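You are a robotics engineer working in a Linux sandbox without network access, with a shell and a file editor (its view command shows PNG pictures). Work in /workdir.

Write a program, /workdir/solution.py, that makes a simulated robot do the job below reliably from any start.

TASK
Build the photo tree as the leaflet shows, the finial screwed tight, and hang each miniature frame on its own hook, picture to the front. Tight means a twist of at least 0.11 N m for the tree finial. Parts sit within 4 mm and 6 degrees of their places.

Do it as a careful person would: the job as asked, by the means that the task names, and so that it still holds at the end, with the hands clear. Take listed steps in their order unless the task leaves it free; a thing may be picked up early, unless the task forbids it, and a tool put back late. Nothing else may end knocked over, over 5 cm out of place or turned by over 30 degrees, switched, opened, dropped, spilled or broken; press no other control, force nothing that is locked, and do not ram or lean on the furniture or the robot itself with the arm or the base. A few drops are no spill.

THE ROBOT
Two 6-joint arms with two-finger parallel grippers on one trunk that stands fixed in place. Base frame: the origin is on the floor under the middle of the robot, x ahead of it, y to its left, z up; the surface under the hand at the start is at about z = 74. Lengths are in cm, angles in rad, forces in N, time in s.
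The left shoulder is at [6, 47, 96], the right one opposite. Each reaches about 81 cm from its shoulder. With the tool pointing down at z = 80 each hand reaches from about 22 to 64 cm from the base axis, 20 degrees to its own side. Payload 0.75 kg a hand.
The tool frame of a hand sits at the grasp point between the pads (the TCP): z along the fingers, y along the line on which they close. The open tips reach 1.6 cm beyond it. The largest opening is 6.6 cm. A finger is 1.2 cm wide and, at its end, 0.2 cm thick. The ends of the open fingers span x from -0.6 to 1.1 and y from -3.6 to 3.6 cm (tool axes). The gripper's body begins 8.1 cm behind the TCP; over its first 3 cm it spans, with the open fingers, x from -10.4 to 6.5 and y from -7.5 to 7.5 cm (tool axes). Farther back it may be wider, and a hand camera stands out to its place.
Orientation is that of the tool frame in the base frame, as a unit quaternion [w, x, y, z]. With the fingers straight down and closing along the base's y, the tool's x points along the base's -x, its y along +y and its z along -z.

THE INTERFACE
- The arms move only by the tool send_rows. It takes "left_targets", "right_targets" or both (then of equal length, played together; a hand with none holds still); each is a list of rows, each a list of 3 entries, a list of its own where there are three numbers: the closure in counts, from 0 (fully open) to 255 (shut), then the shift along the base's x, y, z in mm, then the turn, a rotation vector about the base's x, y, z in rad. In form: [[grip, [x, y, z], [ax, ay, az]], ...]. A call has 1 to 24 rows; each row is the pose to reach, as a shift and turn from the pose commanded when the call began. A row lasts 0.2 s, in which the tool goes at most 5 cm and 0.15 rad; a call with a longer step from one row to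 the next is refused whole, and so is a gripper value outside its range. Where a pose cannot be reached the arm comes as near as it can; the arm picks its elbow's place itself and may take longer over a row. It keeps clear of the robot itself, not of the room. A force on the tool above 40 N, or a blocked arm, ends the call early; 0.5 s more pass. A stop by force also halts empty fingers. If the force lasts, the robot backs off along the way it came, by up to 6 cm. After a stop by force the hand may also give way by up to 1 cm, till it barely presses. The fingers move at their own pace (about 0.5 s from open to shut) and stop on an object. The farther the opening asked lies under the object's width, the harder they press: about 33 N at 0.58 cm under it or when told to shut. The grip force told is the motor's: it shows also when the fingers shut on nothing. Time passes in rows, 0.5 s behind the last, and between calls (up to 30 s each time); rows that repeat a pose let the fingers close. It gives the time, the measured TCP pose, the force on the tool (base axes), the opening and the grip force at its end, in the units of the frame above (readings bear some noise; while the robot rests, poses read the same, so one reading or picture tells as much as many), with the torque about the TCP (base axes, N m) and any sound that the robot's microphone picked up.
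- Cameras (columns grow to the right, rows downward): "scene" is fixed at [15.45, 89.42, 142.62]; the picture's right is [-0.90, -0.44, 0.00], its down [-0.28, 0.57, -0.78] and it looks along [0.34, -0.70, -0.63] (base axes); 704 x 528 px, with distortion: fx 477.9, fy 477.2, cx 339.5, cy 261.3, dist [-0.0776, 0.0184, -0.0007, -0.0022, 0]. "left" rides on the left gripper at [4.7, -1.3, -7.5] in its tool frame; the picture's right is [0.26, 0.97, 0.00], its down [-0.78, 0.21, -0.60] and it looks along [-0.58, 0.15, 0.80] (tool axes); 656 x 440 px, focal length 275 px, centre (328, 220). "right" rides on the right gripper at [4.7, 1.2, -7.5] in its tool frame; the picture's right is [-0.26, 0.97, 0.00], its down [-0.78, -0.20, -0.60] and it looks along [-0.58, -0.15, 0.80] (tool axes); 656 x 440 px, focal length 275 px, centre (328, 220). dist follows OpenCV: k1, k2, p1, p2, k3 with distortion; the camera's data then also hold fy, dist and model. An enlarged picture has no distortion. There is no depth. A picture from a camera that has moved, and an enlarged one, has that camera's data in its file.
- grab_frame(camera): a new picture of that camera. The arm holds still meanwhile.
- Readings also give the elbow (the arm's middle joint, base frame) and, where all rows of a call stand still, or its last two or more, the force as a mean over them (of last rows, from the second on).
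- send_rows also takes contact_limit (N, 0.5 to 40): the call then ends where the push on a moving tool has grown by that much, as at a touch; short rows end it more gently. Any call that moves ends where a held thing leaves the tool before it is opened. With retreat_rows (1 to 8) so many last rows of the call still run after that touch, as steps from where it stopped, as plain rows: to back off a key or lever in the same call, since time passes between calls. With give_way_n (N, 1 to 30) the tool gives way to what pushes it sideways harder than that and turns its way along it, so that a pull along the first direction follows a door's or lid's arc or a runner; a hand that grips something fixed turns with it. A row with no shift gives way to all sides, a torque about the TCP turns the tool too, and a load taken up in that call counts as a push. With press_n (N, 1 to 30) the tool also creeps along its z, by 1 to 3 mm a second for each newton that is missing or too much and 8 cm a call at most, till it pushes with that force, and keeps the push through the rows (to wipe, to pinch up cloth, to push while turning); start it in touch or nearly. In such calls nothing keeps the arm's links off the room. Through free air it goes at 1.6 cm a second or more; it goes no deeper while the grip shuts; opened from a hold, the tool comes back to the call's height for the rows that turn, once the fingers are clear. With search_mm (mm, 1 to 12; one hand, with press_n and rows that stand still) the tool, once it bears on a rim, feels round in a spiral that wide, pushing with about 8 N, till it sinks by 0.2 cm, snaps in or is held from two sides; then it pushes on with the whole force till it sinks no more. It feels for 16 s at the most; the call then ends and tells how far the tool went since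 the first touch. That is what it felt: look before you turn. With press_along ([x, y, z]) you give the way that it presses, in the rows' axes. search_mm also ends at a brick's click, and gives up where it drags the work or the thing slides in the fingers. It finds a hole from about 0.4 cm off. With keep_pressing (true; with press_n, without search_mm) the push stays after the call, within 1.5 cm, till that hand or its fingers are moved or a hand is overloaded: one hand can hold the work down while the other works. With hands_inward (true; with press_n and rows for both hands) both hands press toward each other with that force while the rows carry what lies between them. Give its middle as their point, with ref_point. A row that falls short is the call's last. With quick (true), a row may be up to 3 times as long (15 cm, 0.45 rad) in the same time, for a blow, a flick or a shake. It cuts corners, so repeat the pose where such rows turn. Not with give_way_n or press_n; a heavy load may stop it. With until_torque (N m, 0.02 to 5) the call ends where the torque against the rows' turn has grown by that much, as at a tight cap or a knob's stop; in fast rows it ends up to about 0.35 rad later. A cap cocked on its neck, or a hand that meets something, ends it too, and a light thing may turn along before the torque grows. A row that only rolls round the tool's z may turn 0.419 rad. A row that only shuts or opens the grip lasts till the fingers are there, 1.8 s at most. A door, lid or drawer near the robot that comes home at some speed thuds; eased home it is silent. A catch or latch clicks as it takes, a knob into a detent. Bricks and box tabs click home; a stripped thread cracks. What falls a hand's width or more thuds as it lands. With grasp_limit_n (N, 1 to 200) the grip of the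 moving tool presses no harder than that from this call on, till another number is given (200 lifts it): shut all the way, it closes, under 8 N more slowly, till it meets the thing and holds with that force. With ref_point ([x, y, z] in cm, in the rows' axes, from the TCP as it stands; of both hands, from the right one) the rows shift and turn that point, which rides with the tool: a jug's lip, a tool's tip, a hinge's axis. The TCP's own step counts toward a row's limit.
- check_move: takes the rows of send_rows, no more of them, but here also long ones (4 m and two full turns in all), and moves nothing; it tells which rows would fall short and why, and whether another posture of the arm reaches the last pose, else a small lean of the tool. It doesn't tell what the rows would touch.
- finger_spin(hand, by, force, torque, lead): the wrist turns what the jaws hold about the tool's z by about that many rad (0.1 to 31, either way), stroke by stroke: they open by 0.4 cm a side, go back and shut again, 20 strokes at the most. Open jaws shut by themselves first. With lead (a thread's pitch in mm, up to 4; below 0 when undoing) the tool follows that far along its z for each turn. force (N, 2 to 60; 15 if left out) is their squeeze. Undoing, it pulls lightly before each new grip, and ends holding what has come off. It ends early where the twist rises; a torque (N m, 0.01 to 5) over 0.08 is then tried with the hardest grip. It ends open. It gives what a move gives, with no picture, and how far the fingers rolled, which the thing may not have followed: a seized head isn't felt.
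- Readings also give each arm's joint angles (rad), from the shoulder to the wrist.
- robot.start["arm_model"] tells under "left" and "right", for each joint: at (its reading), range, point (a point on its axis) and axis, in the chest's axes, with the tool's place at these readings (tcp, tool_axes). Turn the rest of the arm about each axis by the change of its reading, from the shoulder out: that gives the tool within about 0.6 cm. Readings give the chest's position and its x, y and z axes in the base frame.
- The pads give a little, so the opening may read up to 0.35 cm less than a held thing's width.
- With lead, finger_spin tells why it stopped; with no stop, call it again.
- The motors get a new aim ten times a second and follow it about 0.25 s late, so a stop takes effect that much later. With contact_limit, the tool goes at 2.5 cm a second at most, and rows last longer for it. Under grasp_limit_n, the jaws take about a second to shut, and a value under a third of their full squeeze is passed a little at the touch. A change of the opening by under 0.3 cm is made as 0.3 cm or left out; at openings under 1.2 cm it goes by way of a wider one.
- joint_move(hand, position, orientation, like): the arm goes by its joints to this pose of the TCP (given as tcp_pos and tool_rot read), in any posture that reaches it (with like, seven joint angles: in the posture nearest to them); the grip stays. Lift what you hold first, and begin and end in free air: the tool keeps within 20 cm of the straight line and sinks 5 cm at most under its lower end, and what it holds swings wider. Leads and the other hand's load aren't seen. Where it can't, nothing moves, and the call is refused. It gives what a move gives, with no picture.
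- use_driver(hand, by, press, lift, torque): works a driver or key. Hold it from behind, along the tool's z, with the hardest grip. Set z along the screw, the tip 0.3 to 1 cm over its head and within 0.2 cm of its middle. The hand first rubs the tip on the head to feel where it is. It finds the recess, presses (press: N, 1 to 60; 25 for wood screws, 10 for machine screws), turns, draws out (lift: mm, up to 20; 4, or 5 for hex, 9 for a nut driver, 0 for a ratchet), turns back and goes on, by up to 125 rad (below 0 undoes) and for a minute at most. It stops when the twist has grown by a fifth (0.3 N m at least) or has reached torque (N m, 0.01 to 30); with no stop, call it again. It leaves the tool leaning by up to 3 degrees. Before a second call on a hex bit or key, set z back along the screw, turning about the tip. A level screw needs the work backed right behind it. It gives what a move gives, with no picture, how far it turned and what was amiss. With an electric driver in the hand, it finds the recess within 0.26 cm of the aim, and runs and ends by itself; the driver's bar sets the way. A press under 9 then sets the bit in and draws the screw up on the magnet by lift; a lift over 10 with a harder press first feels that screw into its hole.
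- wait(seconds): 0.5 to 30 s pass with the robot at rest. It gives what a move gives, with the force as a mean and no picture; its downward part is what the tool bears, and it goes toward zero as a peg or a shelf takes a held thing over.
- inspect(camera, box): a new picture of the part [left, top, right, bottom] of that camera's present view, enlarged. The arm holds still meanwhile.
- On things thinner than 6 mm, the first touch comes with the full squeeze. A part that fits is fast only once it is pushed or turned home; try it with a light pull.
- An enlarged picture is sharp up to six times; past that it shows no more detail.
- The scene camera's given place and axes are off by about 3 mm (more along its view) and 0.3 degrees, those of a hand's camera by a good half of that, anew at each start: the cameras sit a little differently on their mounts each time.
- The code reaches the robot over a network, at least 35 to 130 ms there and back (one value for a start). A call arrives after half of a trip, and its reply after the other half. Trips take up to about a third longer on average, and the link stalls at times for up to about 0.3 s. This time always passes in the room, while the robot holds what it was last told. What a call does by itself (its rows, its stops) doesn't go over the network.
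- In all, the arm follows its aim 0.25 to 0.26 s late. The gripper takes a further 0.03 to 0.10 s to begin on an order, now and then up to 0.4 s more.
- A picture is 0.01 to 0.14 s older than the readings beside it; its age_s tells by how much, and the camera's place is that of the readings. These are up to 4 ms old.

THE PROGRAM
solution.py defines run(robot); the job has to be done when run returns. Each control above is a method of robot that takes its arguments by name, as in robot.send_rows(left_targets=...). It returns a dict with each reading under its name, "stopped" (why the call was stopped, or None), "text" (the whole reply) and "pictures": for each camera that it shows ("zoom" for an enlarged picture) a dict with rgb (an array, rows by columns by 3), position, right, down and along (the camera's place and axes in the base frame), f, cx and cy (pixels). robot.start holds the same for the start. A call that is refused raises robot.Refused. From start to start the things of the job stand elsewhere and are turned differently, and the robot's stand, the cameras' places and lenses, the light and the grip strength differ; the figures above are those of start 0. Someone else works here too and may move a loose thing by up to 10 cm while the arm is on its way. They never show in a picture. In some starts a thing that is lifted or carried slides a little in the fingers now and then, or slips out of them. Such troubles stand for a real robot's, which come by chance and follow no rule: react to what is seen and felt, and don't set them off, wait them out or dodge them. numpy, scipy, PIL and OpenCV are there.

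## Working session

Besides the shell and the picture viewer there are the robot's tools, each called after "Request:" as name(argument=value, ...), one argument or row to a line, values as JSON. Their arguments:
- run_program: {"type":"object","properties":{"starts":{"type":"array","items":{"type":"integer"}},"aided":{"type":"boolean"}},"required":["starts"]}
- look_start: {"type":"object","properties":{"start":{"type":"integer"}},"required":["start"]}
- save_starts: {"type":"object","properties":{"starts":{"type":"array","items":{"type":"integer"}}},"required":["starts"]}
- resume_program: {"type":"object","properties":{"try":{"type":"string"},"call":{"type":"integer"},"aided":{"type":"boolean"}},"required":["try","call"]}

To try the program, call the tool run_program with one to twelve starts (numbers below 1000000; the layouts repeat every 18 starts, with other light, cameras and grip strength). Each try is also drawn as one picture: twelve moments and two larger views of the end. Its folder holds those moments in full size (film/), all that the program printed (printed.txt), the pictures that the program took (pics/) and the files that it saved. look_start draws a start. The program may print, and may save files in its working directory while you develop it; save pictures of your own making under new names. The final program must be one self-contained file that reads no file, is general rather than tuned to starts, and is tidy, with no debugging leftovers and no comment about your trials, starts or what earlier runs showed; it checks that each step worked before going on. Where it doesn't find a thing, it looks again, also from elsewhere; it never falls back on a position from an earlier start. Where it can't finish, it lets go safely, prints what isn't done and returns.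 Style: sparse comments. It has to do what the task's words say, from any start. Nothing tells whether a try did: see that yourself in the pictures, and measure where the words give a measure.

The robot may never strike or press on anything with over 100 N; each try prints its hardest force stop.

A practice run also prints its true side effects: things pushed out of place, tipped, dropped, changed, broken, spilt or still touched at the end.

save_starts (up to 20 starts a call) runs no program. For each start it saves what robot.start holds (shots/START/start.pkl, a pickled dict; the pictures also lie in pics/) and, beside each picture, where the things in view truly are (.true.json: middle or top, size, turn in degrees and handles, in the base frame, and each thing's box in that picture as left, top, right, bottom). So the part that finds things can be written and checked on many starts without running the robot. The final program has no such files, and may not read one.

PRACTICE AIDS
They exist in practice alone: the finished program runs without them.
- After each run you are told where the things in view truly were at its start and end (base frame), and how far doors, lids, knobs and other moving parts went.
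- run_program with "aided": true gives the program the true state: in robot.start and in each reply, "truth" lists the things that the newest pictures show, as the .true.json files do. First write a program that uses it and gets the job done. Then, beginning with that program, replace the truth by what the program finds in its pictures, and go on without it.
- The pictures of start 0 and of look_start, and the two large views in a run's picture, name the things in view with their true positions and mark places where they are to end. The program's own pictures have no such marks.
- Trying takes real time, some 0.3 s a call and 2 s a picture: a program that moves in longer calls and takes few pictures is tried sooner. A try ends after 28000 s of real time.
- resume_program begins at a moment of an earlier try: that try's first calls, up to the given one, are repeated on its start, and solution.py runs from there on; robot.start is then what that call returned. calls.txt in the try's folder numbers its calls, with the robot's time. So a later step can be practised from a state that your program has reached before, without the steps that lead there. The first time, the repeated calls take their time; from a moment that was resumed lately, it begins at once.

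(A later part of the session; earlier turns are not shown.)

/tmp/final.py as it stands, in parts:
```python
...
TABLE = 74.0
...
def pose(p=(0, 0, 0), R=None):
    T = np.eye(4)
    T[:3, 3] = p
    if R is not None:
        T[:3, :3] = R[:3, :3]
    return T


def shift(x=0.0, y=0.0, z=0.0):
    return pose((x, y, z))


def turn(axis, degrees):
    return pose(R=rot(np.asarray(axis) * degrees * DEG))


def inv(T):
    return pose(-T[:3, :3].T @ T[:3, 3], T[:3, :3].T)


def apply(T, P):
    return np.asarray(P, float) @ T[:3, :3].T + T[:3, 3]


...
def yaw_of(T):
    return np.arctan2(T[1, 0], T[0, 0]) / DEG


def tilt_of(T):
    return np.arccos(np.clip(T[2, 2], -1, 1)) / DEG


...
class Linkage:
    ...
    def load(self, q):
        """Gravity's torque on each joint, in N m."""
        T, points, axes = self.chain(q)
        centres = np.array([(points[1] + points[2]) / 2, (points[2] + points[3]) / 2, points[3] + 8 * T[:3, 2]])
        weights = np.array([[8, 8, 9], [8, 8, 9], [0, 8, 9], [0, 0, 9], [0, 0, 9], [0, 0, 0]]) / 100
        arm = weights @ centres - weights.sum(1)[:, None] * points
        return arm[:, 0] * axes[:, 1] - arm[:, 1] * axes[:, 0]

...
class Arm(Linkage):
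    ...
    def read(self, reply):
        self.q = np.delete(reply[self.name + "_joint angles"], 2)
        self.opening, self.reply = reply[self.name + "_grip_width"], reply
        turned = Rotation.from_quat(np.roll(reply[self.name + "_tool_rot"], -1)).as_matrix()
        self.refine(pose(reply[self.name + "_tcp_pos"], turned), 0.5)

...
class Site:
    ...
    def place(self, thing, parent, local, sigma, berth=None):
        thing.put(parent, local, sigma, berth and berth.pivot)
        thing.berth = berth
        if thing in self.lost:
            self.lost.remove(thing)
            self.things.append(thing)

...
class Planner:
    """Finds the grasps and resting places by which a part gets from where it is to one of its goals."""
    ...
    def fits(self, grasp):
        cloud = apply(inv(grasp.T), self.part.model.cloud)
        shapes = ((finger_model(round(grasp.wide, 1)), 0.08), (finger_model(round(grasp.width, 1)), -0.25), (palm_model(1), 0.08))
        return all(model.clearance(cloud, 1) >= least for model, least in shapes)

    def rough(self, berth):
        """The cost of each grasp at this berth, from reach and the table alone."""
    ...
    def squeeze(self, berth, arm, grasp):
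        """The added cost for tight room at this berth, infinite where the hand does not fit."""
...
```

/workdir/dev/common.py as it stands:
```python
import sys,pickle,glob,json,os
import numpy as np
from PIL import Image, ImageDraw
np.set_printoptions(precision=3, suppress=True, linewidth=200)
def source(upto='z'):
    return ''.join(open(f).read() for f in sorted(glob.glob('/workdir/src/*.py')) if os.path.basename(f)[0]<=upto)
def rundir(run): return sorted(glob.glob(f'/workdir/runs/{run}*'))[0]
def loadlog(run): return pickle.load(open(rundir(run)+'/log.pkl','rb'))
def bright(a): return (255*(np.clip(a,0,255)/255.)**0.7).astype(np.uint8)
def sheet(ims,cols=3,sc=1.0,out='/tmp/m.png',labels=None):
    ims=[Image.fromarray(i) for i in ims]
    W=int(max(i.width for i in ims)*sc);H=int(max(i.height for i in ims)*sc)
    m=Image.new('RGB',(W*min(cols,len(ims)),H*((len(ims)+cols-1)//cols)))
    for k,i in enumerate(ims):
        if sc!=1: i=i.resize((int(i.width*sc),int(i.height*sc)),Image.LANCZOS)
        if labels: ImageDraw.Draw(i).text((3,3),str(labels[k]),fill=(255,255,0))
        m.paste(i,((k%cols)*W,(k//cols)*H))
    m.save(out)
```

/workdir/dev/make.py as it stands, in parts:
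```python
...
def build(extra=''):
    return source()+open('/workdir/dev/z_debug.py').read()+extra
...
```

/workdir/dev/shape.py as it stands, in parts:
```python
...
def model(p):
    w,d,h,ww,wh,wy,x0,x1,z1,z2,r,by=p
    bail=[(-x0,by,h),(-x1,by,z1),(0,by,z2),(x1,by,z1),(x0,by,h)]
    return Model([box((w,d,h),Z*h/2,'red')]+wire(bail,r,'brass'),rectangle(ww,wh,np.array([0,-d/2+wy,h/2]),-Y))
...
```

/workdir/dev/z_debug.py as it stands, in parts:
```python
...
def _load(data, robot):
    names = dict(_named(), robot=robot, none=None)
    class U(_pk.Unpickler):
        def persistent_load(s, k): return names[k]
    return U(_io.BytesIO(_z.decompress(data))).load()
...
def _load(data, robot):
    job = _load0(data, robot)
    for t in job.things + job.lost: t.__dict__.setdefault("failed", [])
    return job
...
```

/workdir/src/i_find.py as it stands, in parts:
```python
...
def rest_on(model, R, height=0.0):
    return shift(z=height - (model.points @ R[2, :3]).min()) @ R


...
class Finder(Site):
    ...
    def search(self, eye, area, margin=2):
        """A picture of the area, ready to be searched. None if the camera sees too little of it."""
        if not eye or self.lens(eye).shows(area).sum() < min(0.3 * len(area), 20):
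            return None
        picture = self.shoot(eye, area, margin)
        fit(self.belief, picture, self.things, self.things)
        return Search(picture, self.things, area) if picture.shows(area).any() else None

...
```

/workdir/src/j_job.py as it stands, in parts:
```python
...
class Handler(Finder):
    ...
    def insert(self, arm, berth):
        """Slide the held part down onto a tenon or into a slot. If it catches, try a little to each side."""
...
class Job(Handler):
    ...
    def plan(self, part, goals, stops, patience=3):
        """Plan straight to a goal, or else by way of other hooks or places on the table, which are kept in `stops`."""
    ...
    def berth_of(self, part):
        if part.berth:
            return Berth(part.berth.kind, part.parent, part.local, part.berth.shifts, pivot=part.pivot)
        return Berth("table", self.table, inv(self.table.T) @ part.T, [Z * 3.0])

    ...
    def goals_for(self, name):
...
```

```bash
cd /workdir; cat dev/make.py dev/z_debug.py dev/ed.py; cat runs/050_start78/printed.txt runs/050_start83/printed.txt
```

```text
# make.py [layout] [RUN:CALL] [extra.py]
import sys,base64; sys.path.insert(0,'/workdir/dev')
from common import *
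def truth(s):
    out={}
    for k in (s,s+18):
        for f in glob.glob(f'/workdir/shots/{k}/pics/*.true.json'):
            for t in json.load(open(f))['things']: out.setdefault(t['name'],{a:t[a] for a in('centre','yaw','tilt')})
    if 'miniature board' not in out:
        spots=dict(zip(("purple", "red", "green", "blue", "yellow", "white"),[(x,y) for y in (1.05,9.57) for x in (-8.33,0,8.33)]))
        n=next(n for n in spots if n+' miniature frame' in out); t=out[n+' miniature frame']; a=np.radians(t['yaw']); x,y=spots[n]
        out['miniature board']=dict(centre=[float(t['centre'][0]-x*np.cos(a)+y*np.sin(a)),float(t['centre'][1]-x*np.sin(a)-y*np.cos(a)),74.8],yaw=t['yaw'],tilt=0)
    return out
def build(extra=''):
    return source()+open('/workdir/dev/z_debug.py').read()+extra
def snapshot(spec):
    run,call=spec.split(':'); return pickle.load(open(rundir(run)+'/fits.pkl','rb'))[2][int(call)]
if __name__=='__main__':
    extra=''
    for f in sys.argv[1:]:
        if f.isdigit(): L=int(f); extra+=f'\n_LAYOUT={L}\nTRUTH={{{L}:{truth(L)!r}}}\n'
        if ':' in f: extra+=f'\n_BASE={f.split(":")[1]}\n_SNAP={base64.b64encode(snapshot(f))!r}\n'
        if f.endswith('.py'): extra+=open(f).read()
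    open('/workdir/solution.py','w').write(build(extra))


import pickle as _pk, traceback as _tb, time as _time, io as _io, zlib as _z, base64 as _b64
_LOG, _NOTES, _FITS, _SNAPS = [], [], {}, {}
_BASE, _SNAP, _VERBOSE, _PICS = 0, None, False, [0]
def note(*a):
    s = f"[{_BASE + len(_LOG)}] " + " ".join(str(x) for x in a)
    _NOTES.append(s)
    if _VERBOSE: print(s)
def mm(d): return np.round(np.asarray(d) / spread(0.1, 0.1, 1, 1), 1)
np.set_printoptions(precision=2, suppress=True, linewidth=200)
def LAYOUT(robot): return robot.start["_layout"] if "_layout" in robot.start else _LAYOUT
def _named():
    out = {}
    for k, v in globals().items():
        if isinstance(v, Model) or (isinstance(v, type) and v.__module__ == Model.__module__): out[k] = v
        if k in ("BRANCHES", "FRAMES"): out.update({k + n: m for n, m in v.items()})
    return out
def _dump(job):
    ids = {id(v): k for k, v in _named().items()}; ids[id(job.robot)] = "robot"
    class P(_pk.Pickler):
        def persistent_id(s, o): return ids.get(id(o)) or ("none" if isinstance(o, (Model, Picture)) else None)
    for a in job.arms: a.reply = {k: v for k, v in a.reply.items() if k != "pictures"}
    f = _io.BytesIO(); P(f).dump(job); return _z.compress(f.getvalue())
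def _load(data, robot):
    names = dict(_named(), robot=robot, none=None)
    class U(_pk.Unpickler):
        def persistent_load(s, k): return names[k]
    return U(_io.BytesIO(_z.decompress(data))).load()
def snap(job, label=""):
    _SNAPS[_BASE + len(_LOG)] = _dump(job); note("SNAP", label)
class _Enough(BaseException): pass
def _trouble(job, error):
    where = " < ".join(f"{f.name}:{f.lineno}" for f in _tb.extract_tb(error.__traceback__)[::-1][:5])
    name = getattr(error.args[0] if error.args else None, "name", "")
    note("TROUBLE", repr(error)[:200], name, where)
    print("TROUBLE", _BASE + len(_LOG), job.done[-1:], name or repr(error)[:70], "" if isinstance(error, Trouble) else where)
class _Rec:
    def __init__(s, r): s._r = r; s.start = r.start; s.Refused = r.Refused
    def __getattr__(s, name):
        f = getattr(s._r, name)
        def call(**k):
            if len(_LOG) > 1900 or sum("nowhere" in l for l in _NOTES[-400:]) > 0: raise _Enough("enough")
            out = f(**k)
            d = dict(out)
            if d.get("pictures"):
                _PICS[0] += 1
                for c in d["pictures"].values(): c["call"] = _BASE + len(_LOG) + 1; c["index"] = _PICS[0]
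                d["pictures"] = {n: {a: b for a, b in c.items() if a != "rgb"} for n, c in d["pictures"].items()}
            _LOG.append((name, k, d))
            return out
        return call
_fit = fit
def fit(belief, picture, *a, **k):
    S = _fit(belief, picture, *a, **k)
    _FITS[_BASE + len(_LOG)] = (_PICS[0], picture.eye.name, [(t.name, picture.project(apply(t.T, s.P))[0].astype(np.float32), s.match.astype(np.float16)) for t, s in S.items()])
    return S
def _script(job): job.build()
_run = run
def run(robot):
    t = _time.time()
    try:
        if _SNAP: _script(_load(_b64.b64decode(_SNAP), _Rec(robot)))
        else: _run(_Rec(robot))
    except (Exception, _Enough):
        _e = " < ".join(f"{f.name}:{f.lineno}" for f in _tb.extract_tb(__import__("sys").exc_info()[2])[::-1][:6]) + " " + _tb.format_exc().splitlines()[-1][:200]; note("CRASH", _e); print("CRASH", _e)
    finally:
        _pk.dump((robot.start, _LOG), open("log.pkl", "wb"))
        _pk.dump((_BASE, _FITS, _SNAPS), open("fits.pkl", "wb"))
        open("notes.txt", "w").write("\n".join(_NOTES) + "\n")
        print("calls", len(_LOG), "wall", round(_time.time() - t), "cpu", round(_time.process_time()))
Thing.pivot = Berth.pivot = None
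Thing.tumbled = False
Grasp.firm = True
_load0 = _load
def _load(data, robot):
    job = _load0(data, robot)
    for t in job.things + job.lost: t.__dict__.setdefault("failed", [])
    return job
Job.touch_ups = 0
Thing.hues = np.zeros((0, 3))
def sub(path, a, b, n=1):
    path = path if '/' in path else __import__('glob').glob('/workdir/src/' + path + '_*')[0]
    s = open(path).read(); assert a in s, (path, a[:80]); open(path, 'w').write(s.replace(a, b, n))
def cut(path, a, b, new):
    """replace from the start of a up to the start of b"""
    path = path if '/' in path else __import__('glob').glob('/workdir/src/' + path + '_*')[0]
    s = open(path).read(); i = s.index(a); j = s.index(b, i + 1) if b else len(s); open(path, 'w').write(s[:i] + new + s[j:])
Not done: short, plate, finial, red, blue, green, yellow, white, purple
Not done: plate, finial, red, blue, green, yellow, white, purple
```

```bash
cd /workdir; cat dev/plans.py | head -70; cat dev/common.py | head -60; cat src/i_find.py
```

```text
# plans.py [layouts] : site choice and plan chains from the foot snapshots, nothing moves
import sys,types,time,re; sys.path.insert(0,'/workdir/dev')
from make import *
exec(build())
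RUNS={int(d.split('start')[1])%18:d for d in sorted(glob.glob('/workdir/runs/04[23]_*'))}
def foot_job(L):
    d=RUNS[L]; c=int(re.search(r'\[(\d+)\] SNAP foot',open(d+'/notes.txt').read()).group(1))
    job=_load(pickle.load(open(d+'/fits.pkl','rb'))[2][c],types.SimpleNamespace())
    for a in job.arms: a.q=a.rest; a.frames=None
    return job
def chain(job,part,goals,out):
    stops=[]; s=part.name[:6]+':'; c0=None
    for _ in range(10):
        f=job.plan(part,goals,stops)
        if not f: out.append(s+'NONE'); part.parent,part.local,part.pivot=goals[0].owner,goals[0].seat,goals[0].pivot; [setattr(a,'held',None) for a in job.arms]; return
        arm,g,b,c=f; c0=c if c0 is None else c0
        if arm.held is not part:
            part.parent,part.local,part.pivot=arm,inv(g.T),None; arm.held,arm.grasp=part,g; s+=arm.name[0].upper()+('' if g.firm else '~%.1f'%g.width)
        else:
            job.place(part,b.owner,b.seat,np.zeros(6),b); arm.held=None
            if b in goals: break
            s+='-'+b.kind[0]+('%d'%tilt_of(b.T) if b.kind=='table' else '')+'-'
    out.append(s+' %.1f'%c0)
def run_layout(L):
    job=foot_job(L); t=time.time(); _NOTES.clear(); site=job.choose_site(); out=[]; t1=time.time()-t
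    best=min(float(l.split()[-1]) for l in _NOTES if ' site ' in l)
    for p in [t for t in job.things if t.parent is None and t.kind not in ('board','foot')]:
        d=gap(site,job.foot.T); sweep=[nudged(job.foot.T,d*s) for s in np.linspace(.1,1,10)]
        if in_way(p.model,p.T,sweep,0.8): out.append('MOVE'); chain(job,p,job.free_spots(p,sweep),out)
    job.foot.local=site
    for n in ORDER:
        part=job.parts[n]
        for o in job.obstacles(part,job.goals_for(n)[0]) if n in HOOKS else (): out.append('MOVE'); chain(job,o,job.free_spots(o),out)
        chain(job,part,job.goals_for(n),out)
    print(L,np.round(site[:2,3],1),round(yaw_of(site)+90),'%.0f'%best,'|',' '.join(out),'| %.0fs %.0fs'%(t1,time.time()-t),flush=True)
if __name__=='__main__':
    for L in sys.argv[1:]: run_layout(int(L))
import sys,pickle,glob,json,os
import numpy as np
from PIL import Image, ImageDraw
np.set_printoptions(precision=3, suppress=True, linewidth=200)
def source(upto='z'):
    return ''.join(open(f).read() for f in sorted(glob.glob('/workdir/src/*.py')) if os.path.basename(f)[0]<=upto)
def rundir(run): return sorted(glob.glob(f'/workdir/runs/{run}*'))[0]
def loadlog(run): return pickle.load(open(rundir(run)+'/log.pkl','rb'))
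def bright(a): return (255*(np.clip(a,0,255)/255.)**0.7).astype(np.uint8)
def sheet(ims,cols=3,sc=1.0,out='/tmp/m.png',labels=None):
    ims=[Image.fromarray(i) for i in ims]
    W=int(max(i.width for i in ims)*sc);H=int(max(i.height for i in ims)*sc)
    m=Image.new('RGB',(W*min(cols,len(ims)),H*((len(ims)+cols-1)//cols)))
    for k,i in enumerate(ims):
        if sc!=1: i=i.resize((int(i.width*sc),int(i.height*sc)),Image.LANCZOS)
        if labels: ImageDraw.Draw(i).text((3,3),str(labels[k]),fill=(255,255,0))
        m.paste(i,((k%cols)*W,(k//cols)*H))
    m.save(out)
# ---------------------------------------------------------------- finding things

RESTING = {"board": [np.eye(4)], "foot": [np.eye(4)],
           "trunk": [np.eye(4)] + [turn(X, 90) @ turn(Z, a) for a in (0, 30, 60)],
           "branch": [turn(X, a) for a in (0, 61, -113, 180)],
           "finial": [turn(X, a) for a in (0, 90, 72, 140, 180)],
           "frame": [turn(X, a) for a in (0, 90, -90)] + [turn(Y, a) for a in (90, -90)],
           "plate": [turn(X, a) for a in (0, -90)]}
PATTERNED = {"frame": 0.06, "plate": 0.15}
TABLE_AREA = grid(range(24, 78, 2), range(-58, 66, 2), [TABLE + 2])


def patch(point, radius):
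    return TABLE_AREA[norm(TABLE_AREA[:, :2] - point[:2]) < radius]


def rest_on(model, R, height=0.0):
    return shift(z=height - (model.points @ R[2, :3]).min()) @ R


def outline_of(thing):
    return apply(thing.T, thing.model.points)


def pattern(picture, points, things):
    """How much the colour changes from point to point in this grid."""
    u, depth = picture.project(points)
    seen = picture.shows(points.reshape(-1, 3), things).reshape(depth.shape)
    if seen.mean() < 0.4:
        return np.nan
    rgb = cv2.GaussianBlur(picture.rgb.astype(np.float32), (0, 0), 0.5 + 0.04 * picture.f / depth[seen].mean())
    colour = np.log(pick(rgb.transpose(2, 0, 1), u) + 4)
    return np.concatenate([abs(c[:, :-2] + c[:, 2:] - 2 * c[:, 1:-1]).max(0)[s[:-2] & s[2:]]
                           for c, s in ((colour, seen), (colour.swapaxes(1, 2), seen.T))]).mean()


class Finder(Site):
    def __init__(self, robot):
        super().__init__(robot)
        self.branch_board = self.add("board", "branch board", BRANCH_BOARD)
        self.frame_board = self.add("board", "frame board", FRAME_BOARD)
        self.foot = self.add("foot", "foot", FOOT)
        kit = [("trunk", name, THREADED_TRUNK if name == "threaded trunk" else PLAIN_TRUNK) for name in TRUNK_SPOTS]
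        kit += [("frame", *item) for item in FRAMES.items()] + [("branch", *item) for item in BRANCHES.items()]
        self.parts = {name: self.add(kind, name, model) for kind, name, model in kit + [("plate", "plate", PLATE), ("finial", "finial", FINIAL)]}
        self.parts["foot"] = self.foot

    def search(self, eye, area, margin=2):
        """A picture of the area, ready to be searched. None if the camera sees too little of it."""
        if not eye or self.lens(eye).shows(area).sum() < min(0.3 * len(area), 20):
            return None
        picture = self.shoot(eye, area, margin)
        fit(self.belief, picture, self.things, self.things)
        return Search(picture, self.things, area) if picture.shows(area).any() else None

    def views(self, area):
        """Searches of the area: from the scene camera, then piece by piece from the hands."""
        for arm in self.arms:
            self.park(arm)
        yield self.search(self.scene, area)
        while len(area):
            target = area[(cdist(area, area) < 12).sum(1).argmax()]
            yield self.search(self.gaze(target, 30), patch(target, 18))
            area = area[norm(area - target) > 12]

    def candidates(self, thing, searches, rests, slop, count):
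        model, loose = thing.model, thing.kind not in ("board", "foot")
        guesses = []
        for search, level in itertools.product(searches, (0.3 * loose, FOOT_TOP)[:1 + (loose and self.foot in self.things)]):
            T = search.guesses(model, [rest_on(model, R, level) for R in rests], (0, 360) if loose else (-165, -15), count)
            off_foot = norm(T[:, :2] @ np.r_[model.centre, 1] - self.foot.T[:2, 3]) if self.foot in self.things else np.full(len(T), 99)
            guesses.append(T[off_foot < 8 if level == FOOT_TOP else (off_foot > 6.5) | (np.arange(len(T)) == 0)])
        return climb(searches, model, np.concatenate(guesses), slop, loose)

    def locate(self, thing, areas=(), berths=()):
        """Find a thing: at one of these berths, in one of these areas, or else anywhere on the table."""
        self.lose(thing)
        for area in [*areas, TABLE_AREA]:
            boards = [t for t in self.things if t.kind == thing.kind == "board"]
            for board in boards:
                area = area[board.model.depth(apply(inv(board.T), area)) > 7]
            for search in filter(None, self.views(area)):
                slop = 0.5 + thing.model.radius / 20
                found = self.candidates(thing, [search], RESTING[thing.kind], slop, 60000)
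                if berths:
                    found += climb([search], thing.model, np.array([berth.T for berth in berths]), 0.4, True)
                found = [option for option in found if all(norm(gap(option[0], board.T)[:2]) > 20 for board in boards)]
                for T, score in sorted(found, key=lambda option: -option[1])[:3]:
                    note("candidate", thing.name, np.round(T[:3, 3], 1), f"{score:.2f}", search.picture.eye.name)  #D
                    if score > 0.5 and self.pin_down(thing, T, berths):
                        return
        raise Unseen(f"the {thing.name} is nowhere to be seen")

    def pin_down(self, thing, T, berths):
        """Look closely where the thing seems to be, from two sides if possible, and settle on its pose."""
        model, centre, loose = thing.model, apply(T, thing.model.centre), thing.kind not in ("board", "foot")
        area = np.vstack([apply(T, model.cloud[::9]), patch(centre, min(model.radius, 5) + 1)])
        searches = [self.search(self.scene, area)]
        if thing.kind != "board" or not searches[0]:
            searches.append(self.search(self.gaze(centre, 20 + model.radius / 2), area))
        searches = list(filter(None, searches))
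        if not searches:
            return False
        slop = 0.3 + model.radius / 30
        found = [self.candidates(thing, searches, [R], slop, 12000)[0] for R in RESTING[thing.kind]]
        found = [(*option, None) for option in found + climb(searches, model, np.array([T] * 20), slop, loose)]
        best, top, _ = max(found, key=lambda option: option[1])
        for berth in berths:
            if norm(apply(berth.T, model.centre) - centre) < 5 + model.radius:
                seated = apply(berth.T, model.points)
                T, score = climb(searches, model, np.array([berth.T] * 10), 0.3, True)[0]
                if norm(apply(T, model.points) - seated).mean() < 0.9:
                    found.append((berth.T, score + 0.03, berth))
                unlike = cdist(apply(best, model.points), seated).min(1).max()
                if unlike < 0.9:
                    found.append((berth.T, top + 0.04 * (1 - unlike), berth))
        note("rests", [f"{tilt_of(T):.0f}:{score:.2f}{'b' * bool(b)}" for T, score, b in found], len(searches))  #D
        T, score, berth = max(found, key=lambda option: option[1])
        if thing.kind == "board" and not set(self.load_of(thing)[0]) & set(self.things):
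            T = self.align(thing, T, searches)
        least = 0.47 if not loose else 0.6 if berth or len(searches) > 1 else 0.68
        if score < least or (thing.kind == "board" and not self.stock(thing, T, searches)):
            return False
        if berth:
            self.place(thing, berth.owner, berth.seat, spread(0.2, 0.3, 2, 4), berth)
        else:
            self.place(thing, None, T, spread(0.3, 0.3, 4, 4) if loose else spread(0.5, 0.02, 0.05, 3))
        sights = [fit(self.belief, search.picture, self.things, self.things).get(thing) for search in searches]
        note("pinned", thing.name, np.round(apply(thing.T, model.centre), 1), f"{yaw_of(thing.T):.0f} {tilt_of(thing.T):.0f}", [s and round(float(s.match.mean()), 2) for s in sights])  #D
        if max(s.match.mean() if s else 0 for s in sights) < (0.35 if thing.kind == "board" else 0.5):
            self.lose(thing)
        elif thing.kind in ("frame", "plate") and not berth:
            thing.tumbled = True
            if not self.read_face(thing, searches[-1].picture):
                self.view_face(thing)
        return thing in self.things

    def read_face(self, part, picture):
        """A frame or the plate has the same outline either way round, but only its front is patterned.

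        Tells whether the picture shows enough of a face."""
        eye = unit(apply(inv(part.T), picture.T[:3, 3]) - part.model.centre)
        side, others = np.sign(eye[1]), [t for t in self.things if t is not part]
        bands = [(1.5, 2.35), (0.45, 1.3)] if part.kind == "plate" else [(1.1, 4.8)]
        grids = [np.stack(np.meshgrid(np.arange(-1.5, 1.6, 0.2), [side * 0.2], np.arange(*band, 0.2)), -1)[0] for band in bands]
        busy = [pattern(picture, apply(part.T, points), others) for points in grids]
        note("face", part.name, np.round(eye, 2), np.round(busy, 3))  #D
        if abs(eye[1]) < 0.42 or np.isnan(busy).any():
            return False
        front = max(busy) > PATTERNED[part.kind]
        if front == (side > 0):
            self.turn_round(part, turn(Z, 180))
        if front and np.argmax(busy):
            self.turn_round(part, pose(2 * part.model.centre) @ turn(Y, 180))
        return True

    def view_face(self, part):
        """Read a part's face from close by with a hand's camera, or else with the scene camera."""
        for eye in (self.gaze(apply(part.T, part.model.centre), 21, across=part.T[:3, 1]), self.scene):
            sight = eye and self.look(eye, outline_of(part), 3).get(part)
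            if sight and sight.match.mean() > 0.45 and self.read_face(part, sight.picture):
                return

    def turn_round(self, part, flip):
        """Give a part another of the poses that look alike. What is known of its place stays."""
        before = part.axes()
        part.local, part.tumbled = part.local @ flip, True
        if part.berth:
            part.berth = copy.copy(part.berth)
            part.berth.seat = part.berth.seat @ flip
        F = np.eye(len(self.belief.cov))
        F[part.at, part.at] = np.linalg.solve(part.axes(), before)
        self.belief.cov = F @ self.belief.cov @ F.T

    def load_of(self, board):
        """The parts that come on this board, and the places that it has for them."""
        names, spots = (TRUNK_SPOTS, TRUNK_SPOTS.values()) if board is self.branch_board else ([*HOOKS, "plate"], [*HOLDERS, PLATE_SPOT])
        return [self.parts[name] for name in names], np.array([shift(*at, BOARD_TOP) for at in spots])

    def align(self, board, T, searches):
        """The pose near T that suits the board and its load best; the board's own edges may be partly hidden."""
        parts, seats = self.load_of(board)
        steps = np.arange(-2, 2.1, 0.4)
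        poses = np.array([T @ shift(x, y) @ turn(Z, angle) for x, y, angle in grid(steps, steps, (0, -1.5, 1.5))])
        loads = np.max([search.score(model, (poses[:, None] @ seats).reshape(-1, 4, 4), 0.3, 2)
                        for model in {part.model for part in parts} for search in searches], 0)
        own = np.max([search.score(board.model, poses, 0.3) for search in searches], 0)
        note("align", np.round((inv(T) @ poses[(own + loads.reshape(len(poses), -1).mean(1)).argmax()])[:2, 3], 1))  #D
        return poses[(own + loads.reshape(len(poses), -1).mean(1)).argmax()]

    def stock(self, board, T, searches):
        """Place the parts that are seen standing on the board at this pose. Tells whether there are enough of them."""
        parts, seats = self.load_of(board)
        if set(parts) & set(self.things):
            return True
        scores = np.max([[search.score(part.model, T @ seats, 0.3) for part in parts] for search in searches], 0)
        pairs = [(i, k) for i, k in zip(*linear_sum_assignment(-scores)) if scores[i, k] > 0.52]
        note("stock", np.round(scores[linear_sum_assignment(-scores)], 2), [(parts[i].name[:3], int(k)) for i, k in pairs])  #D
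        for i, k in pairs if len(pairs) > len(seats) / 2 else ():
            self.place(parts[i], board, seats[k], spread(0.1, 0.02, 0.4, 1.5))
        return len(pairs) > len(seats) / 2

    def restock(self, board):
        """Tell the parts on a board apart again, from close by."""
        parts, seats = self.load_of(board)
        area = np.vstack([apply(board.T @ seat, parts[0].model.cloud[::9]) for seat in seats])
        pictures = [self.shoot(eye, area, 2) for eye in (self.gaze(area.mean(0), 24), self.scene) if eye]
        for picture in filter(None, pictures):
            fit(self.belief, picture, self.things, self.things)
        for part in parts:
            self.lose(part)
        self.stock(board, board.T, [Search(picture, self.things, area) for picture in pictures if picture and picture.shows(area).any()])

    def calibrate(self, arm, target):
        """Learn the arm's errors from two views of known things, and its camera's from the fingers."""
        for heading, opening in ((-20 * arm.side, OPEN), (-70 * arm.side, 2.0)):
            if self.gaze(target, 25, [arm], heading) or self.gaze(target, 32, [arm], heading):
                arm.jaws(opening)
                picture, before, outcomes = self.shoot(arm.camera), self.belief.save(), []
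                while len(outcomes) < 6 and all(mark < 0.73 - 0.02 * len(outcomes) for mark, _ in outcomes):
                    self.belief.restore(before)
                    outcomes.append((agreement(fit(self.belief, picture, self.things, self.things)), self.belief.save()))
                note("locks", np.round([mark for mark, _ in outcomes], 2))  #D
                self.belief.restore(max(outcomes, key=lambda outcome: outcome[0])[1])
                arm.fingers.model = finger_model(arm.opening)
                picture = self.shoot(arm.camera, apply(arm.T, grid([0.3], (-opening / 2 - 0.8, opening / 2 + 0.8), (1.6, -1.5))))
                picture.blockers = []
                fit(self.belief, picture, [arm.fingers], [arm.fingers])
                self.look(arm.camera)
                note("calibrated", np.round(arm.error[:6] * 1000))  #D

    def find_edge(self):
        """Measure where the table begins in front of the foot."""
        y, xs = self.foot.T[1, 3], np.arange(18, self.foot.T[0, 3] - 7, 0.25)
        area = grid(xs, y + np.arange(-12, 13), [TABLE])
        search = self.search(self.gaze(np.array([28, y, TABLE]), 30), area)
        if not search:
            raise Trouble("the table's edge cannot be seen")
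        u = search.picture.project(area)[0]
        votes = ((pick(search.chance("table"), u) - 0.5) * pick(search.free, u)).reshape(len(xs), -1).sum(1)
        self.table.local[:2, 3] = xs[::-1][np.cumsum(votes[::-1]).argmax()], y
        note("edge", self.table.local[:2, 3], self.foot.T[:2, 3])  #D

    def homes(self, thing):
        """The berths in which a part may have come."""
        if thing.kind == "branch":
            seat = shift(*SEATS[thing.name], BOARD_TOP + 1.2)
            return [Berth("table", self.branch_board, seat @ turn(Z, a), [Z * 3.0]) for a in (90, -90)]
        board = self.branch_board if thing.kind == "trunk" else self.frame_board
        parts, seats = self.load_of(board)
        return [Berth("table", board, seat, [Z * 3.0]) for seat in seats if thing in parts]

    def survey(self):
        for board in (self.branch_board, self.frame_board):
            self.locate(board)
        self.calibrate(self.right, self.frame_board.T[:3, 3])
        self.calibrate(self.left, self.branch_board.T[:3, 3])
        self.restock(self.branch_board)
        self.locate(self.foot, [patch((self.branch_board.T + self.frame_board.T)[:3, 3] / 2, 20)])
        self.find_edge()
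        for thing in list(self.lost):
            board = self.frame_board if thing.kind in ("frame", "plate") else self.branch_board
            self.locate(thing, [patch(board.T[:3, 3], 30)], self.homes(thing))
```

```bash
cd /workdir; cat src/c_parts.py; ls runs/050_start83/pics | tail -90 | tr '\n' ' '
```

```text
# ---------------------------------------------------------------- the kit and the hands

KNOTS = {"long": ((4.11, 0.82), (11.23, 2.38), (14.0, 2.6)),
         "middle": ((3.08, 0.8), (7.76, 2.38), (9.5, 2.6)),
         "short": ((2.09, 0.73), (4.24, 2.38), (5.0, 2.6))}
TRUNK_TOP, HUB_TOP, FOOT_TOP, BOARD_TOP, BAIL_TOP = 6.3, 1.2, 2.0, 0.6, 7.85
SLOT_Y, SLOT_DEPTH = -4.2, 0.8
TRUNK_SPOTS = {"lower trunk": (9.5, 3.5), "upper trunk": (9.5, 10.5), "threaded trunk": (9.5, -3.5)}
SEATS = {"long": (-10, 0), "middle": (-4, 4), "short": (2, 8.5)}
HOLDERS = grid((1.05, 9.57), (-8.33, 0, 8.33))[:, ::-1]
PLATE_SPOT = (0, -7.5)
# From the leaflet: each frame's branch and side (-1 is left, seen from the front).
HOOKS = {"red": ("long", -1), "blue": ("long", 1), "green": ("middle", -1), "yellow": ("middle", 1),
         "white": ("short", -1), "purple": ("short", 1)}
# What each piece of the stem goes onto, at what height, and how deep.
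STACK = {"lower trunk": ("foot", FOOT_TOP, 1.6), "long": ("lower trunk", TRUNK_TOP, 2.8),
         "upper trunk": ("lower trunk", TRUNK_TOP + HUB_TOP, 1.6), "middle": ("upper trunk", TRUNK_TOP, 2.8),
         "threaded trunk": ("upper trunk", TRUNK_TOP + HUB_TOP, 1.6), "short": ("threaded trunk", TRUNK_TOP, 2.2)}
ORDER = [*STACK, "plate", "finial", *HOOKS]


def tenon(z0, z1):
    square = grid((-1, 1), (-1, 1))
    rings = ((0.45, z0), (0.45, z1 - 0.2), (0.31, z1))
    return Solid(np.vstack([np.c_[square * r, np.full(4, z)] for r, z in rings]), "brass")


def trunk_model(threaded):
    wood = [drum(0, 2.0, 1.094, 1.093, "bark", ends=(True, False)),
            drum(2.0, 3.9, 1.093, 0.978, "bark", ends=(False, False)),
            drum(3.9, TRUNK_TOP, 0.978, 1.086, "bark", ends=(False, True))]
    stud = [tenon(TRUNK_TOP, 7.47), drum(7.47, 8.47, 0.29, 0.29, "steel", 16, (False, True))]
    return Model(wood + (stud if threaded else [tenon(TRUNK_TOP, 9.1)]), rectangle(0.98, 0.98, 0 * Z, -Z))


def branch_model(knots):
    solids = [box((2.19, 2.19, HUB_TOP), Z * HUB_TOP / 2, "iron")]
    for side in (-1, 1):
        x, z = side * knots[-1][0], knots[-1][1]
        solids += wire([(side * 0.9, 0, 0.6)] + [(side * a, 0, b) for a, b in knots], 0.345, "iron")
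        solids += wire([(x, 0, z), (x, -2.2, z), (x, -2.6, z + 0.5)], 0.19, "brass")
        leaf = [(side * (0.39 * abs(x) + a), y, b) for a, b in ((0.85, 1.4), (0.95, 2.3), (2.45, 3.3), (1.9, 1.7)) for y in (0.1, 0.3)]
        solids.append(Solid(leaf, "green", drawn=False))
    return Model(solids, rectangle(0.98, 0.98, Z * HUB_TOP) + rectangle(0.98, 0.98, 0 * Z, -Z))


def frame_model(colour):
    bail = [(-0.8, 0, 5.8), (-1.0, 0, 6.87), (0, 0, BAIL_TOP), (1.0, 0, 6.87), (0.8, 0, 5.8)]
    return Model([box((5.2, 0.92, 5.8), Z * 2.9, colour)] + wire(bail, 0.11, "brass"),
                 [edge for face in (Y, -Y) for edge in rectangle(4.03, 4.65, 0.46 * face + 2.9 * Z, face)])


def board_model(depth, blocks):
    solids = [box(size, (x, y, BOARD_TOP + size[2] / 2), "wood") for size, (x, y) in blocks]
    return Model([box((25, depth, BOARD_TOP), Z * BOARD_TOP / 2, "wood")] + solids, spacing=0.7)


FOOT = Model([lathe(((6.99, 0), (6.99, 1.86), (6.85, FOOT_TOP)), "marble", 72), tenon(FOOT_TOP, 3.6)],
             rectangle(6.12, 0.48, np.array([0, SLOT_Y, FOOT_TOP])))
FINIAL = Model([drum(0, 1.11, 0.8, 0.8, "brass", ends=(True, False)), drum(2.95, 3.0, 0.76, 0.7, "brass", ends=(False, True)),
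                lathe(((0.8, 1.11), (1.29, 1.49), (1.29, 2.54), (0.7, 3.0)), "brass", 32)], spacing=0.3)
PLATE = Model([box((6.0, 0.36, 2.8), Z * 1.4, "brass")])
PLAIN_TRUNK, THREADED_TRUNK = trunk_model(False), trunk_model(True)
BRANCHES = {name: branch_model(knots) for name, knots in KNOTS.items()}
FRAMES = {colour: frame_model(colour) for colour in HOOKS}
BRANCH_BOARD = board_model(31, [((1.55, 1.55, 1.2), at) for at in SEATS.values()])
FRAME_BOARD = board_model(24, [((6.4, 2.2, 0.97), at) for at in HOLDERS] + [((7.2, 1.6, 0.8), PLATE_SPOT)])

FINGER = np.array([[.81, 0, 1.65], [-.17, 0, 1.62], [.81, .19, 1.65], [-.17, .19, 1.62],
                   [2.3, .52, -4], [-2.6, .67, -5], [1.92, 2.72, -4], [-2.6, 3.0, -5]])
KNUCKLE = np.array([[x, y, z] for y in (0.6, 2.9) for x, z in (
    (2.0, -3.9), (2.7, -4.3), (3.0, -5.0), (2.8, -5.7), (2.0, -8.1), (-3.6, -8.1), (-3.0, -4.6))])
PINCH = np.array([0.32, 0.0, 1.15])
OPEN, HAND_EYE = 6.59, np.array([4.7, 0, -7.5])
PALM = [box((6.6, 15.0, 3.0), (0.2, 0, -9.6), "hand", drawn=False),
        box((7.0, 7.0, 8.0), (0, 0, -14.5), "hand", drawn=False),
        box((8.4, 5.2, 6.0), (-6.2, 0, -11.1), "hand", drawn=False)]


@lru_cache(maxsize=None)
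def finger_model(opening):
    return Model([Solid((shape + Y * opening / 2) * (1, side, 1), "hand", creases=False, drawn=shape is FINGER)
                  for side in (-1, 1) for shape in (FINGER, KNUCKLE)], spacing=0.8)


@lru_cache(maxsize=None)
def palm_model(side):
    return Model(PALM + [box((3.2, 2.4, 2.6), (5.0, -1.35 * side, -8.2), "hand", drawn=False)], spacing=1.2)


LINK = Model([drum(-4, 36, 4.5, 4.5, "hand", 8, drawn=False)])
ELBOW = Model([drum(-6, 6, 7.3, 7.3, "hand", 10, drawn=False)])
PLATFORM = Model([box((45.6, 126, 23.6), (-4.9, 0, 71.8), "hand", drawn=False)])
TABLE_TOP = Model([box((122, 74, 14), (0, 37, -7), "table", drawn=False)])
# The space behind the frame board, where the leaflet leans, from the middle of the table's front edge.
LEAFLET = Model([Solid(np.array([(x, y, z) for x in (-6, 61) for y, z in ((39, 0), (74, 0), (50, 28), (74, 28))]),
                       "mark", drawn=False)])


421_zoom.json 421_zoom.png 422_zoom.json 422_zoom.png 429_right.json 429_right.png 430_zoom.json 430_zoom.png 431_zoom.json 431_zoom.png 434_right.json 434_right.png 435_zoom.json 435_zoom.png 436_zoom.json 436_zoom.png 440_right.json 440_right.png 441_zoom.json 441_zoom.png 444_right.json 444_right.png 445_zoom.json 445_zoom.png 451_right.json 451_right.png 452_zoom.json 452_zoom.png 453_right.json 453_right.png 454_zoom.json 454_zoom.png 455_right.json 455_right.png 456_zoom.json 456_zoom.png 462_zoom.json 462_zoom.png 463_zoom.json 463_zoom.png 464_zoom.json 464_zoom.png 465_zoom.json 465_zoom.png 466_zoom.json 466_zoom.png 469_zoom.json 469_zoom.png 473_zoom.json 473_zoom.png 474_zoom.json 474_zoom.png 475_zoom.json 475_zoom.png 476_zoom.json 476_zoom.png 477_zoom.json 477_zoom.png 478_zoom.json 478_zoom.png 479_zoom.json 479_zoom.png 480_zoom.json 480_zoom.png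 481_zoom.json 481_zoom.png 482_zoom.json 482_zoom.png 484_zoom.json 484_zoom.png 485_zoom.json 485_zoom.png 486_zoom.json 486_zoom.png 487_zoom.json 487_zoom.png 488_zoom.json 488_zoom.png 489_zoom.json 489_zoom.png 490_zoom.json 490_zoom.png 491_zoom.json 491_zoom.png 492_zoom.json 492_zoom.png 493_zoom.json 493_zoom.png 494_zoom.json 494_zoom.png 
```

```bash
cd /workdir; python3 - <<'E'
import sys; sys.path.insert(0,'dev')
from common import *
d='runs/050_start83/pics/'
names=['440_right','441_zoom','444_right','445_zoom','451_right','452_zoom','455_right','456_zoom','462_zoom','464_zoom','466_zoom','469_zoom']
sheet([bright(np.array(Image.open(d+n+'.png').convert('RGB'))) for n in names],4,0.5,labels=names)
E
sed -n 372,430p runs/050_start83/calls.txt | tr '\n' ';'
```

```text
372 556.3 s send_rows;373 558.1 s send_rows;374 558.2 s grab_frame;375 558.7 s inspect;376 559.1 s inspect;377 561.4 s send_rows;378 563.4 s send_rows;379 563.4 s grab_frame;380 564.0 s inspect;381 564.3 s inspect;382 569.0 s send_rows;383 570.2 s joint_move;384 571.5 s joint_move;385 574.6 s send_rows;386 575.8 s joint_move;387 578.8 s send_rows;388 578.9 s grab_frame;389 579.3 s inspect;390 579.5 s inspect;391 581.7 s send_rows;392 581.8 s grab_frame;393 582.2 s inspect;394 582.5 s inspect;395 584.5 s send_rows;396 586.1 s send_rows;397 588.3 s send_rows;398 588.4 s grab_frame;399 588.9 s inspect;400 595.6 s send_rows;401 598.0 s send_rows;402 598.0 s grab_frame;403 598.5 s inspect;404 600.5 s send_rows;405 602.3 s send_rows;406 604.1 s send_rows;407 605.2 s send_rows;408 607.2 s send_rows;409 607.3 s grab_frame;410 607.8 s inspect;411 608.6 s grab_frame;412 609.1 s inspect;413 609.8 s grab_frame;414 610.4 s inspect;415 614.5 s send_rows;416 615.7 s joint_move;417 619.9 s send_rows;418 621.2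 s joint_move;419 621.2 s inspect;420 621.9 s inspect;421 622.2 s inspect;422 622.7 s inspect;423 624.2 s inspect;424 625.7 s joint_move;425 630.0 s send_rows;426 630.0 s inspect;427 646.8 s send_rows;428 648.0 s joint_move;429 648.1 s inspect;430 648.7 s inspect;
```

View /tmp/m.png

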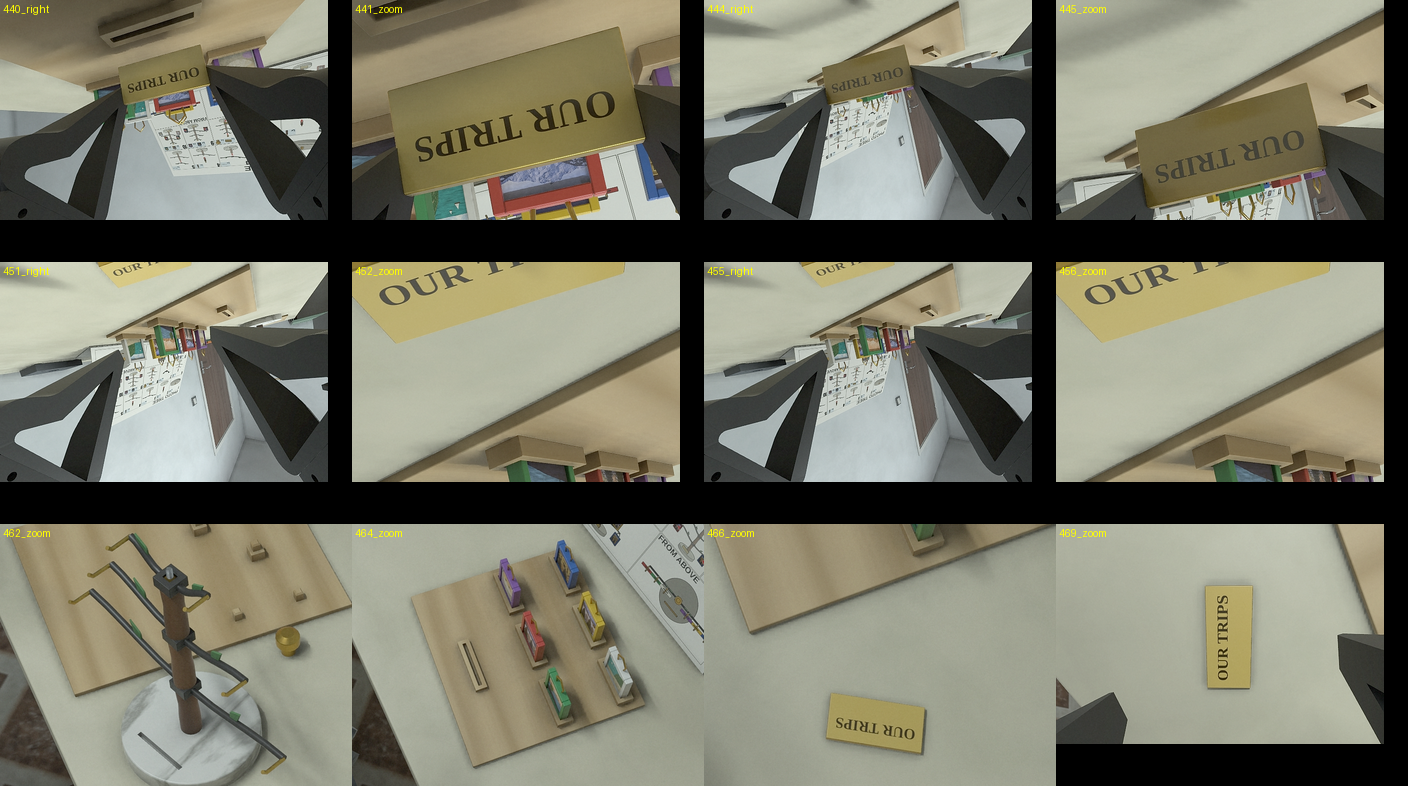

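```bash
cd /workdir; cat > dev/stuck.py <<'E'
import sys,types,time,re; sys.path.insert(0,'/workdir/dev')
from make import *
exec(build())
def job_at(run,label):
    d=rundir(run); c=int(re.search(r'\[(\d+)\] SNAP '+label+r'\s*\n',open(d+'/notes.txt').read()).group(1))
    job=_load(pickle.load(open(d+'/fits.pkl','rb'))[2][c],types.SimpleNamespace())
    for a in job.arms: a.q=a.rest; a.frames=None
    return job
def chain(job,part,goals):
    stops=[]; s=part.name[:6]+':'; c0=None
    for _ in range(10):
        f=job.plan(part,goals,stops)
        if not f: [setattr(a,'held',None) for a in job.arms]; return s+'NONE'
        arm,g,b,c=f; c0=c if c0 is None else c0
        if arm.held is not part:
            part.parent,part.local,part.pivot=arm,inv(g.T),None; arm.held,arm.grasp=part,g; s+=arm.name[0].upper()+('%.1f'%g.width if g.firm else '~%.1f'%g.width)
        else:
            job.place(part,b.owner,b.seat,np.zeros(6),b); arm.held=None
            if b in goals: break
            s+='-'+b.kind[0]+('%d'%tilt_of(b.T) if b.kind=='table' else '')+'(%d,%d)-'%tuple(b.T[:2,3])
    return s+' %.1f'%c0
def lay(job,part,xy,yaw,R):
    T=turn(Z,yaw)@rest_on(part.model,R); c=apply(T,part.model.centre)
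    job.place(part,None,shift(xy[0]-c[0],xy[1]-c[1],TABLE)@T,np.zeros(6)); part.tumbled=part.kind in('plate','frame')
def diag(job,part,b):
    P=Planner(job,part); r=P.rough(b); ok=np.flatnonzero(np.isfinite(r)); out={}
    for a in job.arms:
        mine=[i for i in ok if P.options[i][0] is a]; sq=np.array([P.squeeze(b,*P.options[i]) for i in mine])
        out[a.name]=(len(mine),int(np.isfinite(sq).sum()),round(float(min((r[mine]+sq),default=np.inf)),1) if mine else None)
    return len(P.options),out
E
cat > /tmp/t1.py <<'E'
exec(open('/workdir/dev/stuck.py').read())
job=job_at('047_start65','plate'); p=job.parts['plate']
print(job.foot.T[:3,3],yaw_of(job.foot.T), job.table.T[:3,3])
for xy in ((38.3,8.7),(37.6,9.3)):
    job.foot.local=pose((*xy,TABLE))@turn(Z,-70)
    print(xy,diag(job,p,job.goals_for('plate')[0]))
lay(job,p,(36.8,-52.9),-34,turn(X,-90))
print('start',diag(job,p,job.berth_of(p)),'goal',diag(job,p,job.goals_for('plate')[0]))
t=time.time(); print(chain(job,p,job.goals_for('plate')),time.time()-t)
E
python3 /tmp/t1.py; grep -n "plan plate" runs/04[67]*/notes.txt | cut -c1-150
```

```text
[37.92  8.84 74.  ] -70.53872484897957 [24.75 -3.06 74.  ]
(38.3, 8.7) (324, {'left': (71, 5, 0.9), 'right': (36, 5, 0.9)})
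(37.6, 9.3) (324, {'left': (73, 4, 0.9), 'right': (35, 4, 0.9)})
start (1164, {'left': (0, 0, None), 'right': (62, 56, 3.0)}) goal (1164, {'left': (134, 6, 2.1), 'right': (65, 6, 2.1)})
plate:R6.0NONE 6.2124457359313965
runs/046_start54/notes.txt:211:[352] plan plate right goal [-1.    0.    0.    0.    0.74 -0.67] 1.5
runs/046_start54/notes.txt:217:[369] plan plate right goal [-1.    0.02 -0.01  0.02  0.72 -0.69] 1.0
runs/046_start55/notes.txt:199:[329] plan plate right goal [-1.    0.    0.    0.    0.74 -0.67] 1.5
runs/046_start55/notes.txt:205:[348] plan plate right goal [-1.    0.01 -0.    0.01  0.72 -0.69] 1.0
runs/046_start56/notes.txt:184:[367] plan plate right goal [-1.    0.    0.    0.    0.74 -0.67] 2.2
runs/046_start56/notes.txt:190:[384] plan plate right goal [-1.    0.01 -0.01  0.01  0.73 -0.68] 0.8
runs/046_start64/notes.txt:223:[377] plan plate right goal [-1.    0.    0.    0.    0.74 -0.67] 2.0
runs/046_start64/notes.txt:229:[399] plan plate right goal [-1.   -0.01  0.   -0.01  0.72 -0.69] 1.1
runs/046_start67/notes.txt:218:[444] plan plate right goal [-1.    0.    0.    0.    0.74 -0.67] 2.1
runs/046_start67/notes.txt:224:[459] plan plate right goal [-1.    0.02 -0.    0.02  0.72 -0.69] 1.0
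runs/046_start69/notes.txt:177:[389] plan plate right goal [-1.    0.    0.    0.    0.74 -0.67] 1.6
runs/046_start69/notes.txt:183:[408] plan plate right goal [-1.   -0.03  0.02 -0.03  0.76 -0.64] 1.5
runs/046_start70/notes.txt:205:[354] plan plate right goal [-1.    0.    0.    0.    0.67 -0.74] 3.5
runs/046_start70/notes.txt:211:[373] plan plate right goal [-1.    0.01 -0.    0.01  0.65 -0.76] 2.9
runs/046_start71/notes.txt:204:[370] plan plate right goal [-1.    0.    0.    0.    0.67 -0.74] 3.3
runs/046_start71/notes.txt:210:[389] plan plate right goal [-1.    0.01 -0.    0.01  0.65 -0.76] 2.7
runs/046_start75/notes.txt:201:[351] plan plate right goal [-1.    0.    0.    0.    0.74 -0.67] 2.0
runs/046_start75/notes.txt:207:[370] plan plate right goal [-1.    0.01  0.    0.    0.73 -0.68] 1.4
runs/047_start59/notes.txt:249:[446] plan plate right goal [-1.    0.    0.    0.    0.74 -0.67] 1.6
runs/047_start59/notes.txt:255:[465] plan plate right goal [-1.   -0.01  0.   -0.01  0.75 -0.67] 1.0
runs/047_start60/notes.txt:279:[497] plan plate right goal [-1.    0.    0.    0.    0.67 -0.74] 1.9
runs/047_start60/notes.txt:285:[518] plan plate right goal [-1.    0.01 -0.    0.01  0.65 -0.76] 2.4
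runs/047_start61/notes.txt:253:[434] plan plate right goal [-1.    0.    0.    0.    0.74 -0.67] 1.6
runs/047_start61/notes.txt:259:[451] plan plate right goal [-1.    0.02 -0.01  0.02  0.71 -0.7 ] 1.1
runs/047_start62/notes.txt:217:[367] plan plate right goal [-1.    0.    0.    0.    0.74 -0.67] 1.5
runs/047_start62/notes.txt:223:[388] plan plate right goal [-1.    0.01 -0.01  0.01  0.69 -0.72] 1.8
runs/047_start63/notes.txt:221:[375] plan plate right goal [-1.    0.    0.    0.    0.74 -0.67] 1.5
runs/047_start63/notes.txt:227:[392] plan plate right goal [-1.   -0.01 -0.   -0.    0.84 -0.55] 3.6
runs/047_start65/notes.txt:207:[368] plan plate right goal [-1.    0.    0.    0.    0.74 -0.67] 1.9
runs/047_start65/notes.txt:213:[390] plan plate right goal [-1.    0.01 -0.    0.01  0.73 -0.68] 0.8
runs/047_start73/notes.txt:229:[364] plan plate right goal [-1.    0.    0.    0.    0.74 -0.67] 1.4
runs/047_start73/notes.txt:235:[381] plan plate right goal [-1.    0.01 -0.    0.01  0.73 -0.68] 0.8
runs/047_start76/notes.txt:176:[345] plan plate right goal [-1.    0.    0.    0.    0.67 -0.74] 5.8
runs/047_start76/notes.txt:182:[363] plan plate right goal [-1.    0.   -0.    0.    0.65 -0.76] 2.7
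runs/047_start84/notes.txt:263:[482] plan plate right goal [-1.    0.    0.    0.    0.74 -0.67] 1.6
runs/047_start84/notes.txt:269:[500] plan plate right goal [-1.   -0.03  0.01 -0.03  0.77 -0.64] 1.2
runs/047_start86/notes.txt:183:[378] plan plate right goal [-1.    0.    0.    0.    0.74 -0.67] 1.4
runs/047_start86/notes.txt:189:[397] plan plate right goal [-1.   -0.    0.   -0.    0.76 -0.64] 1.0
```

```bash
cd /workdir; python3 dev/make.py; cat > /tmp/t2.py <<'E'
exec(open('/workdir/dev/stuck.py').read())
job=job_at('047_start60','short'); p=job.parts['short']
print(job.foot.T[:3,3],yaw_of(job.foot.T), job.table.T[:3,3], p.T, apply(p.T,p.model.centre))
T0=p.T.copy()
for dx in (0,2,4,5,6,7,7.8):
    job.place(p,None,shift(dx,0.3*dx/7.8,0)@T0,np.zeros(6))
    print(dx,diag(job,p,job.berth_of(p)),flush=True)
E
nohup python3 /tmp/t2.py > /tmp/t2.txt 2>&1 &
```

```text
(no output)
```

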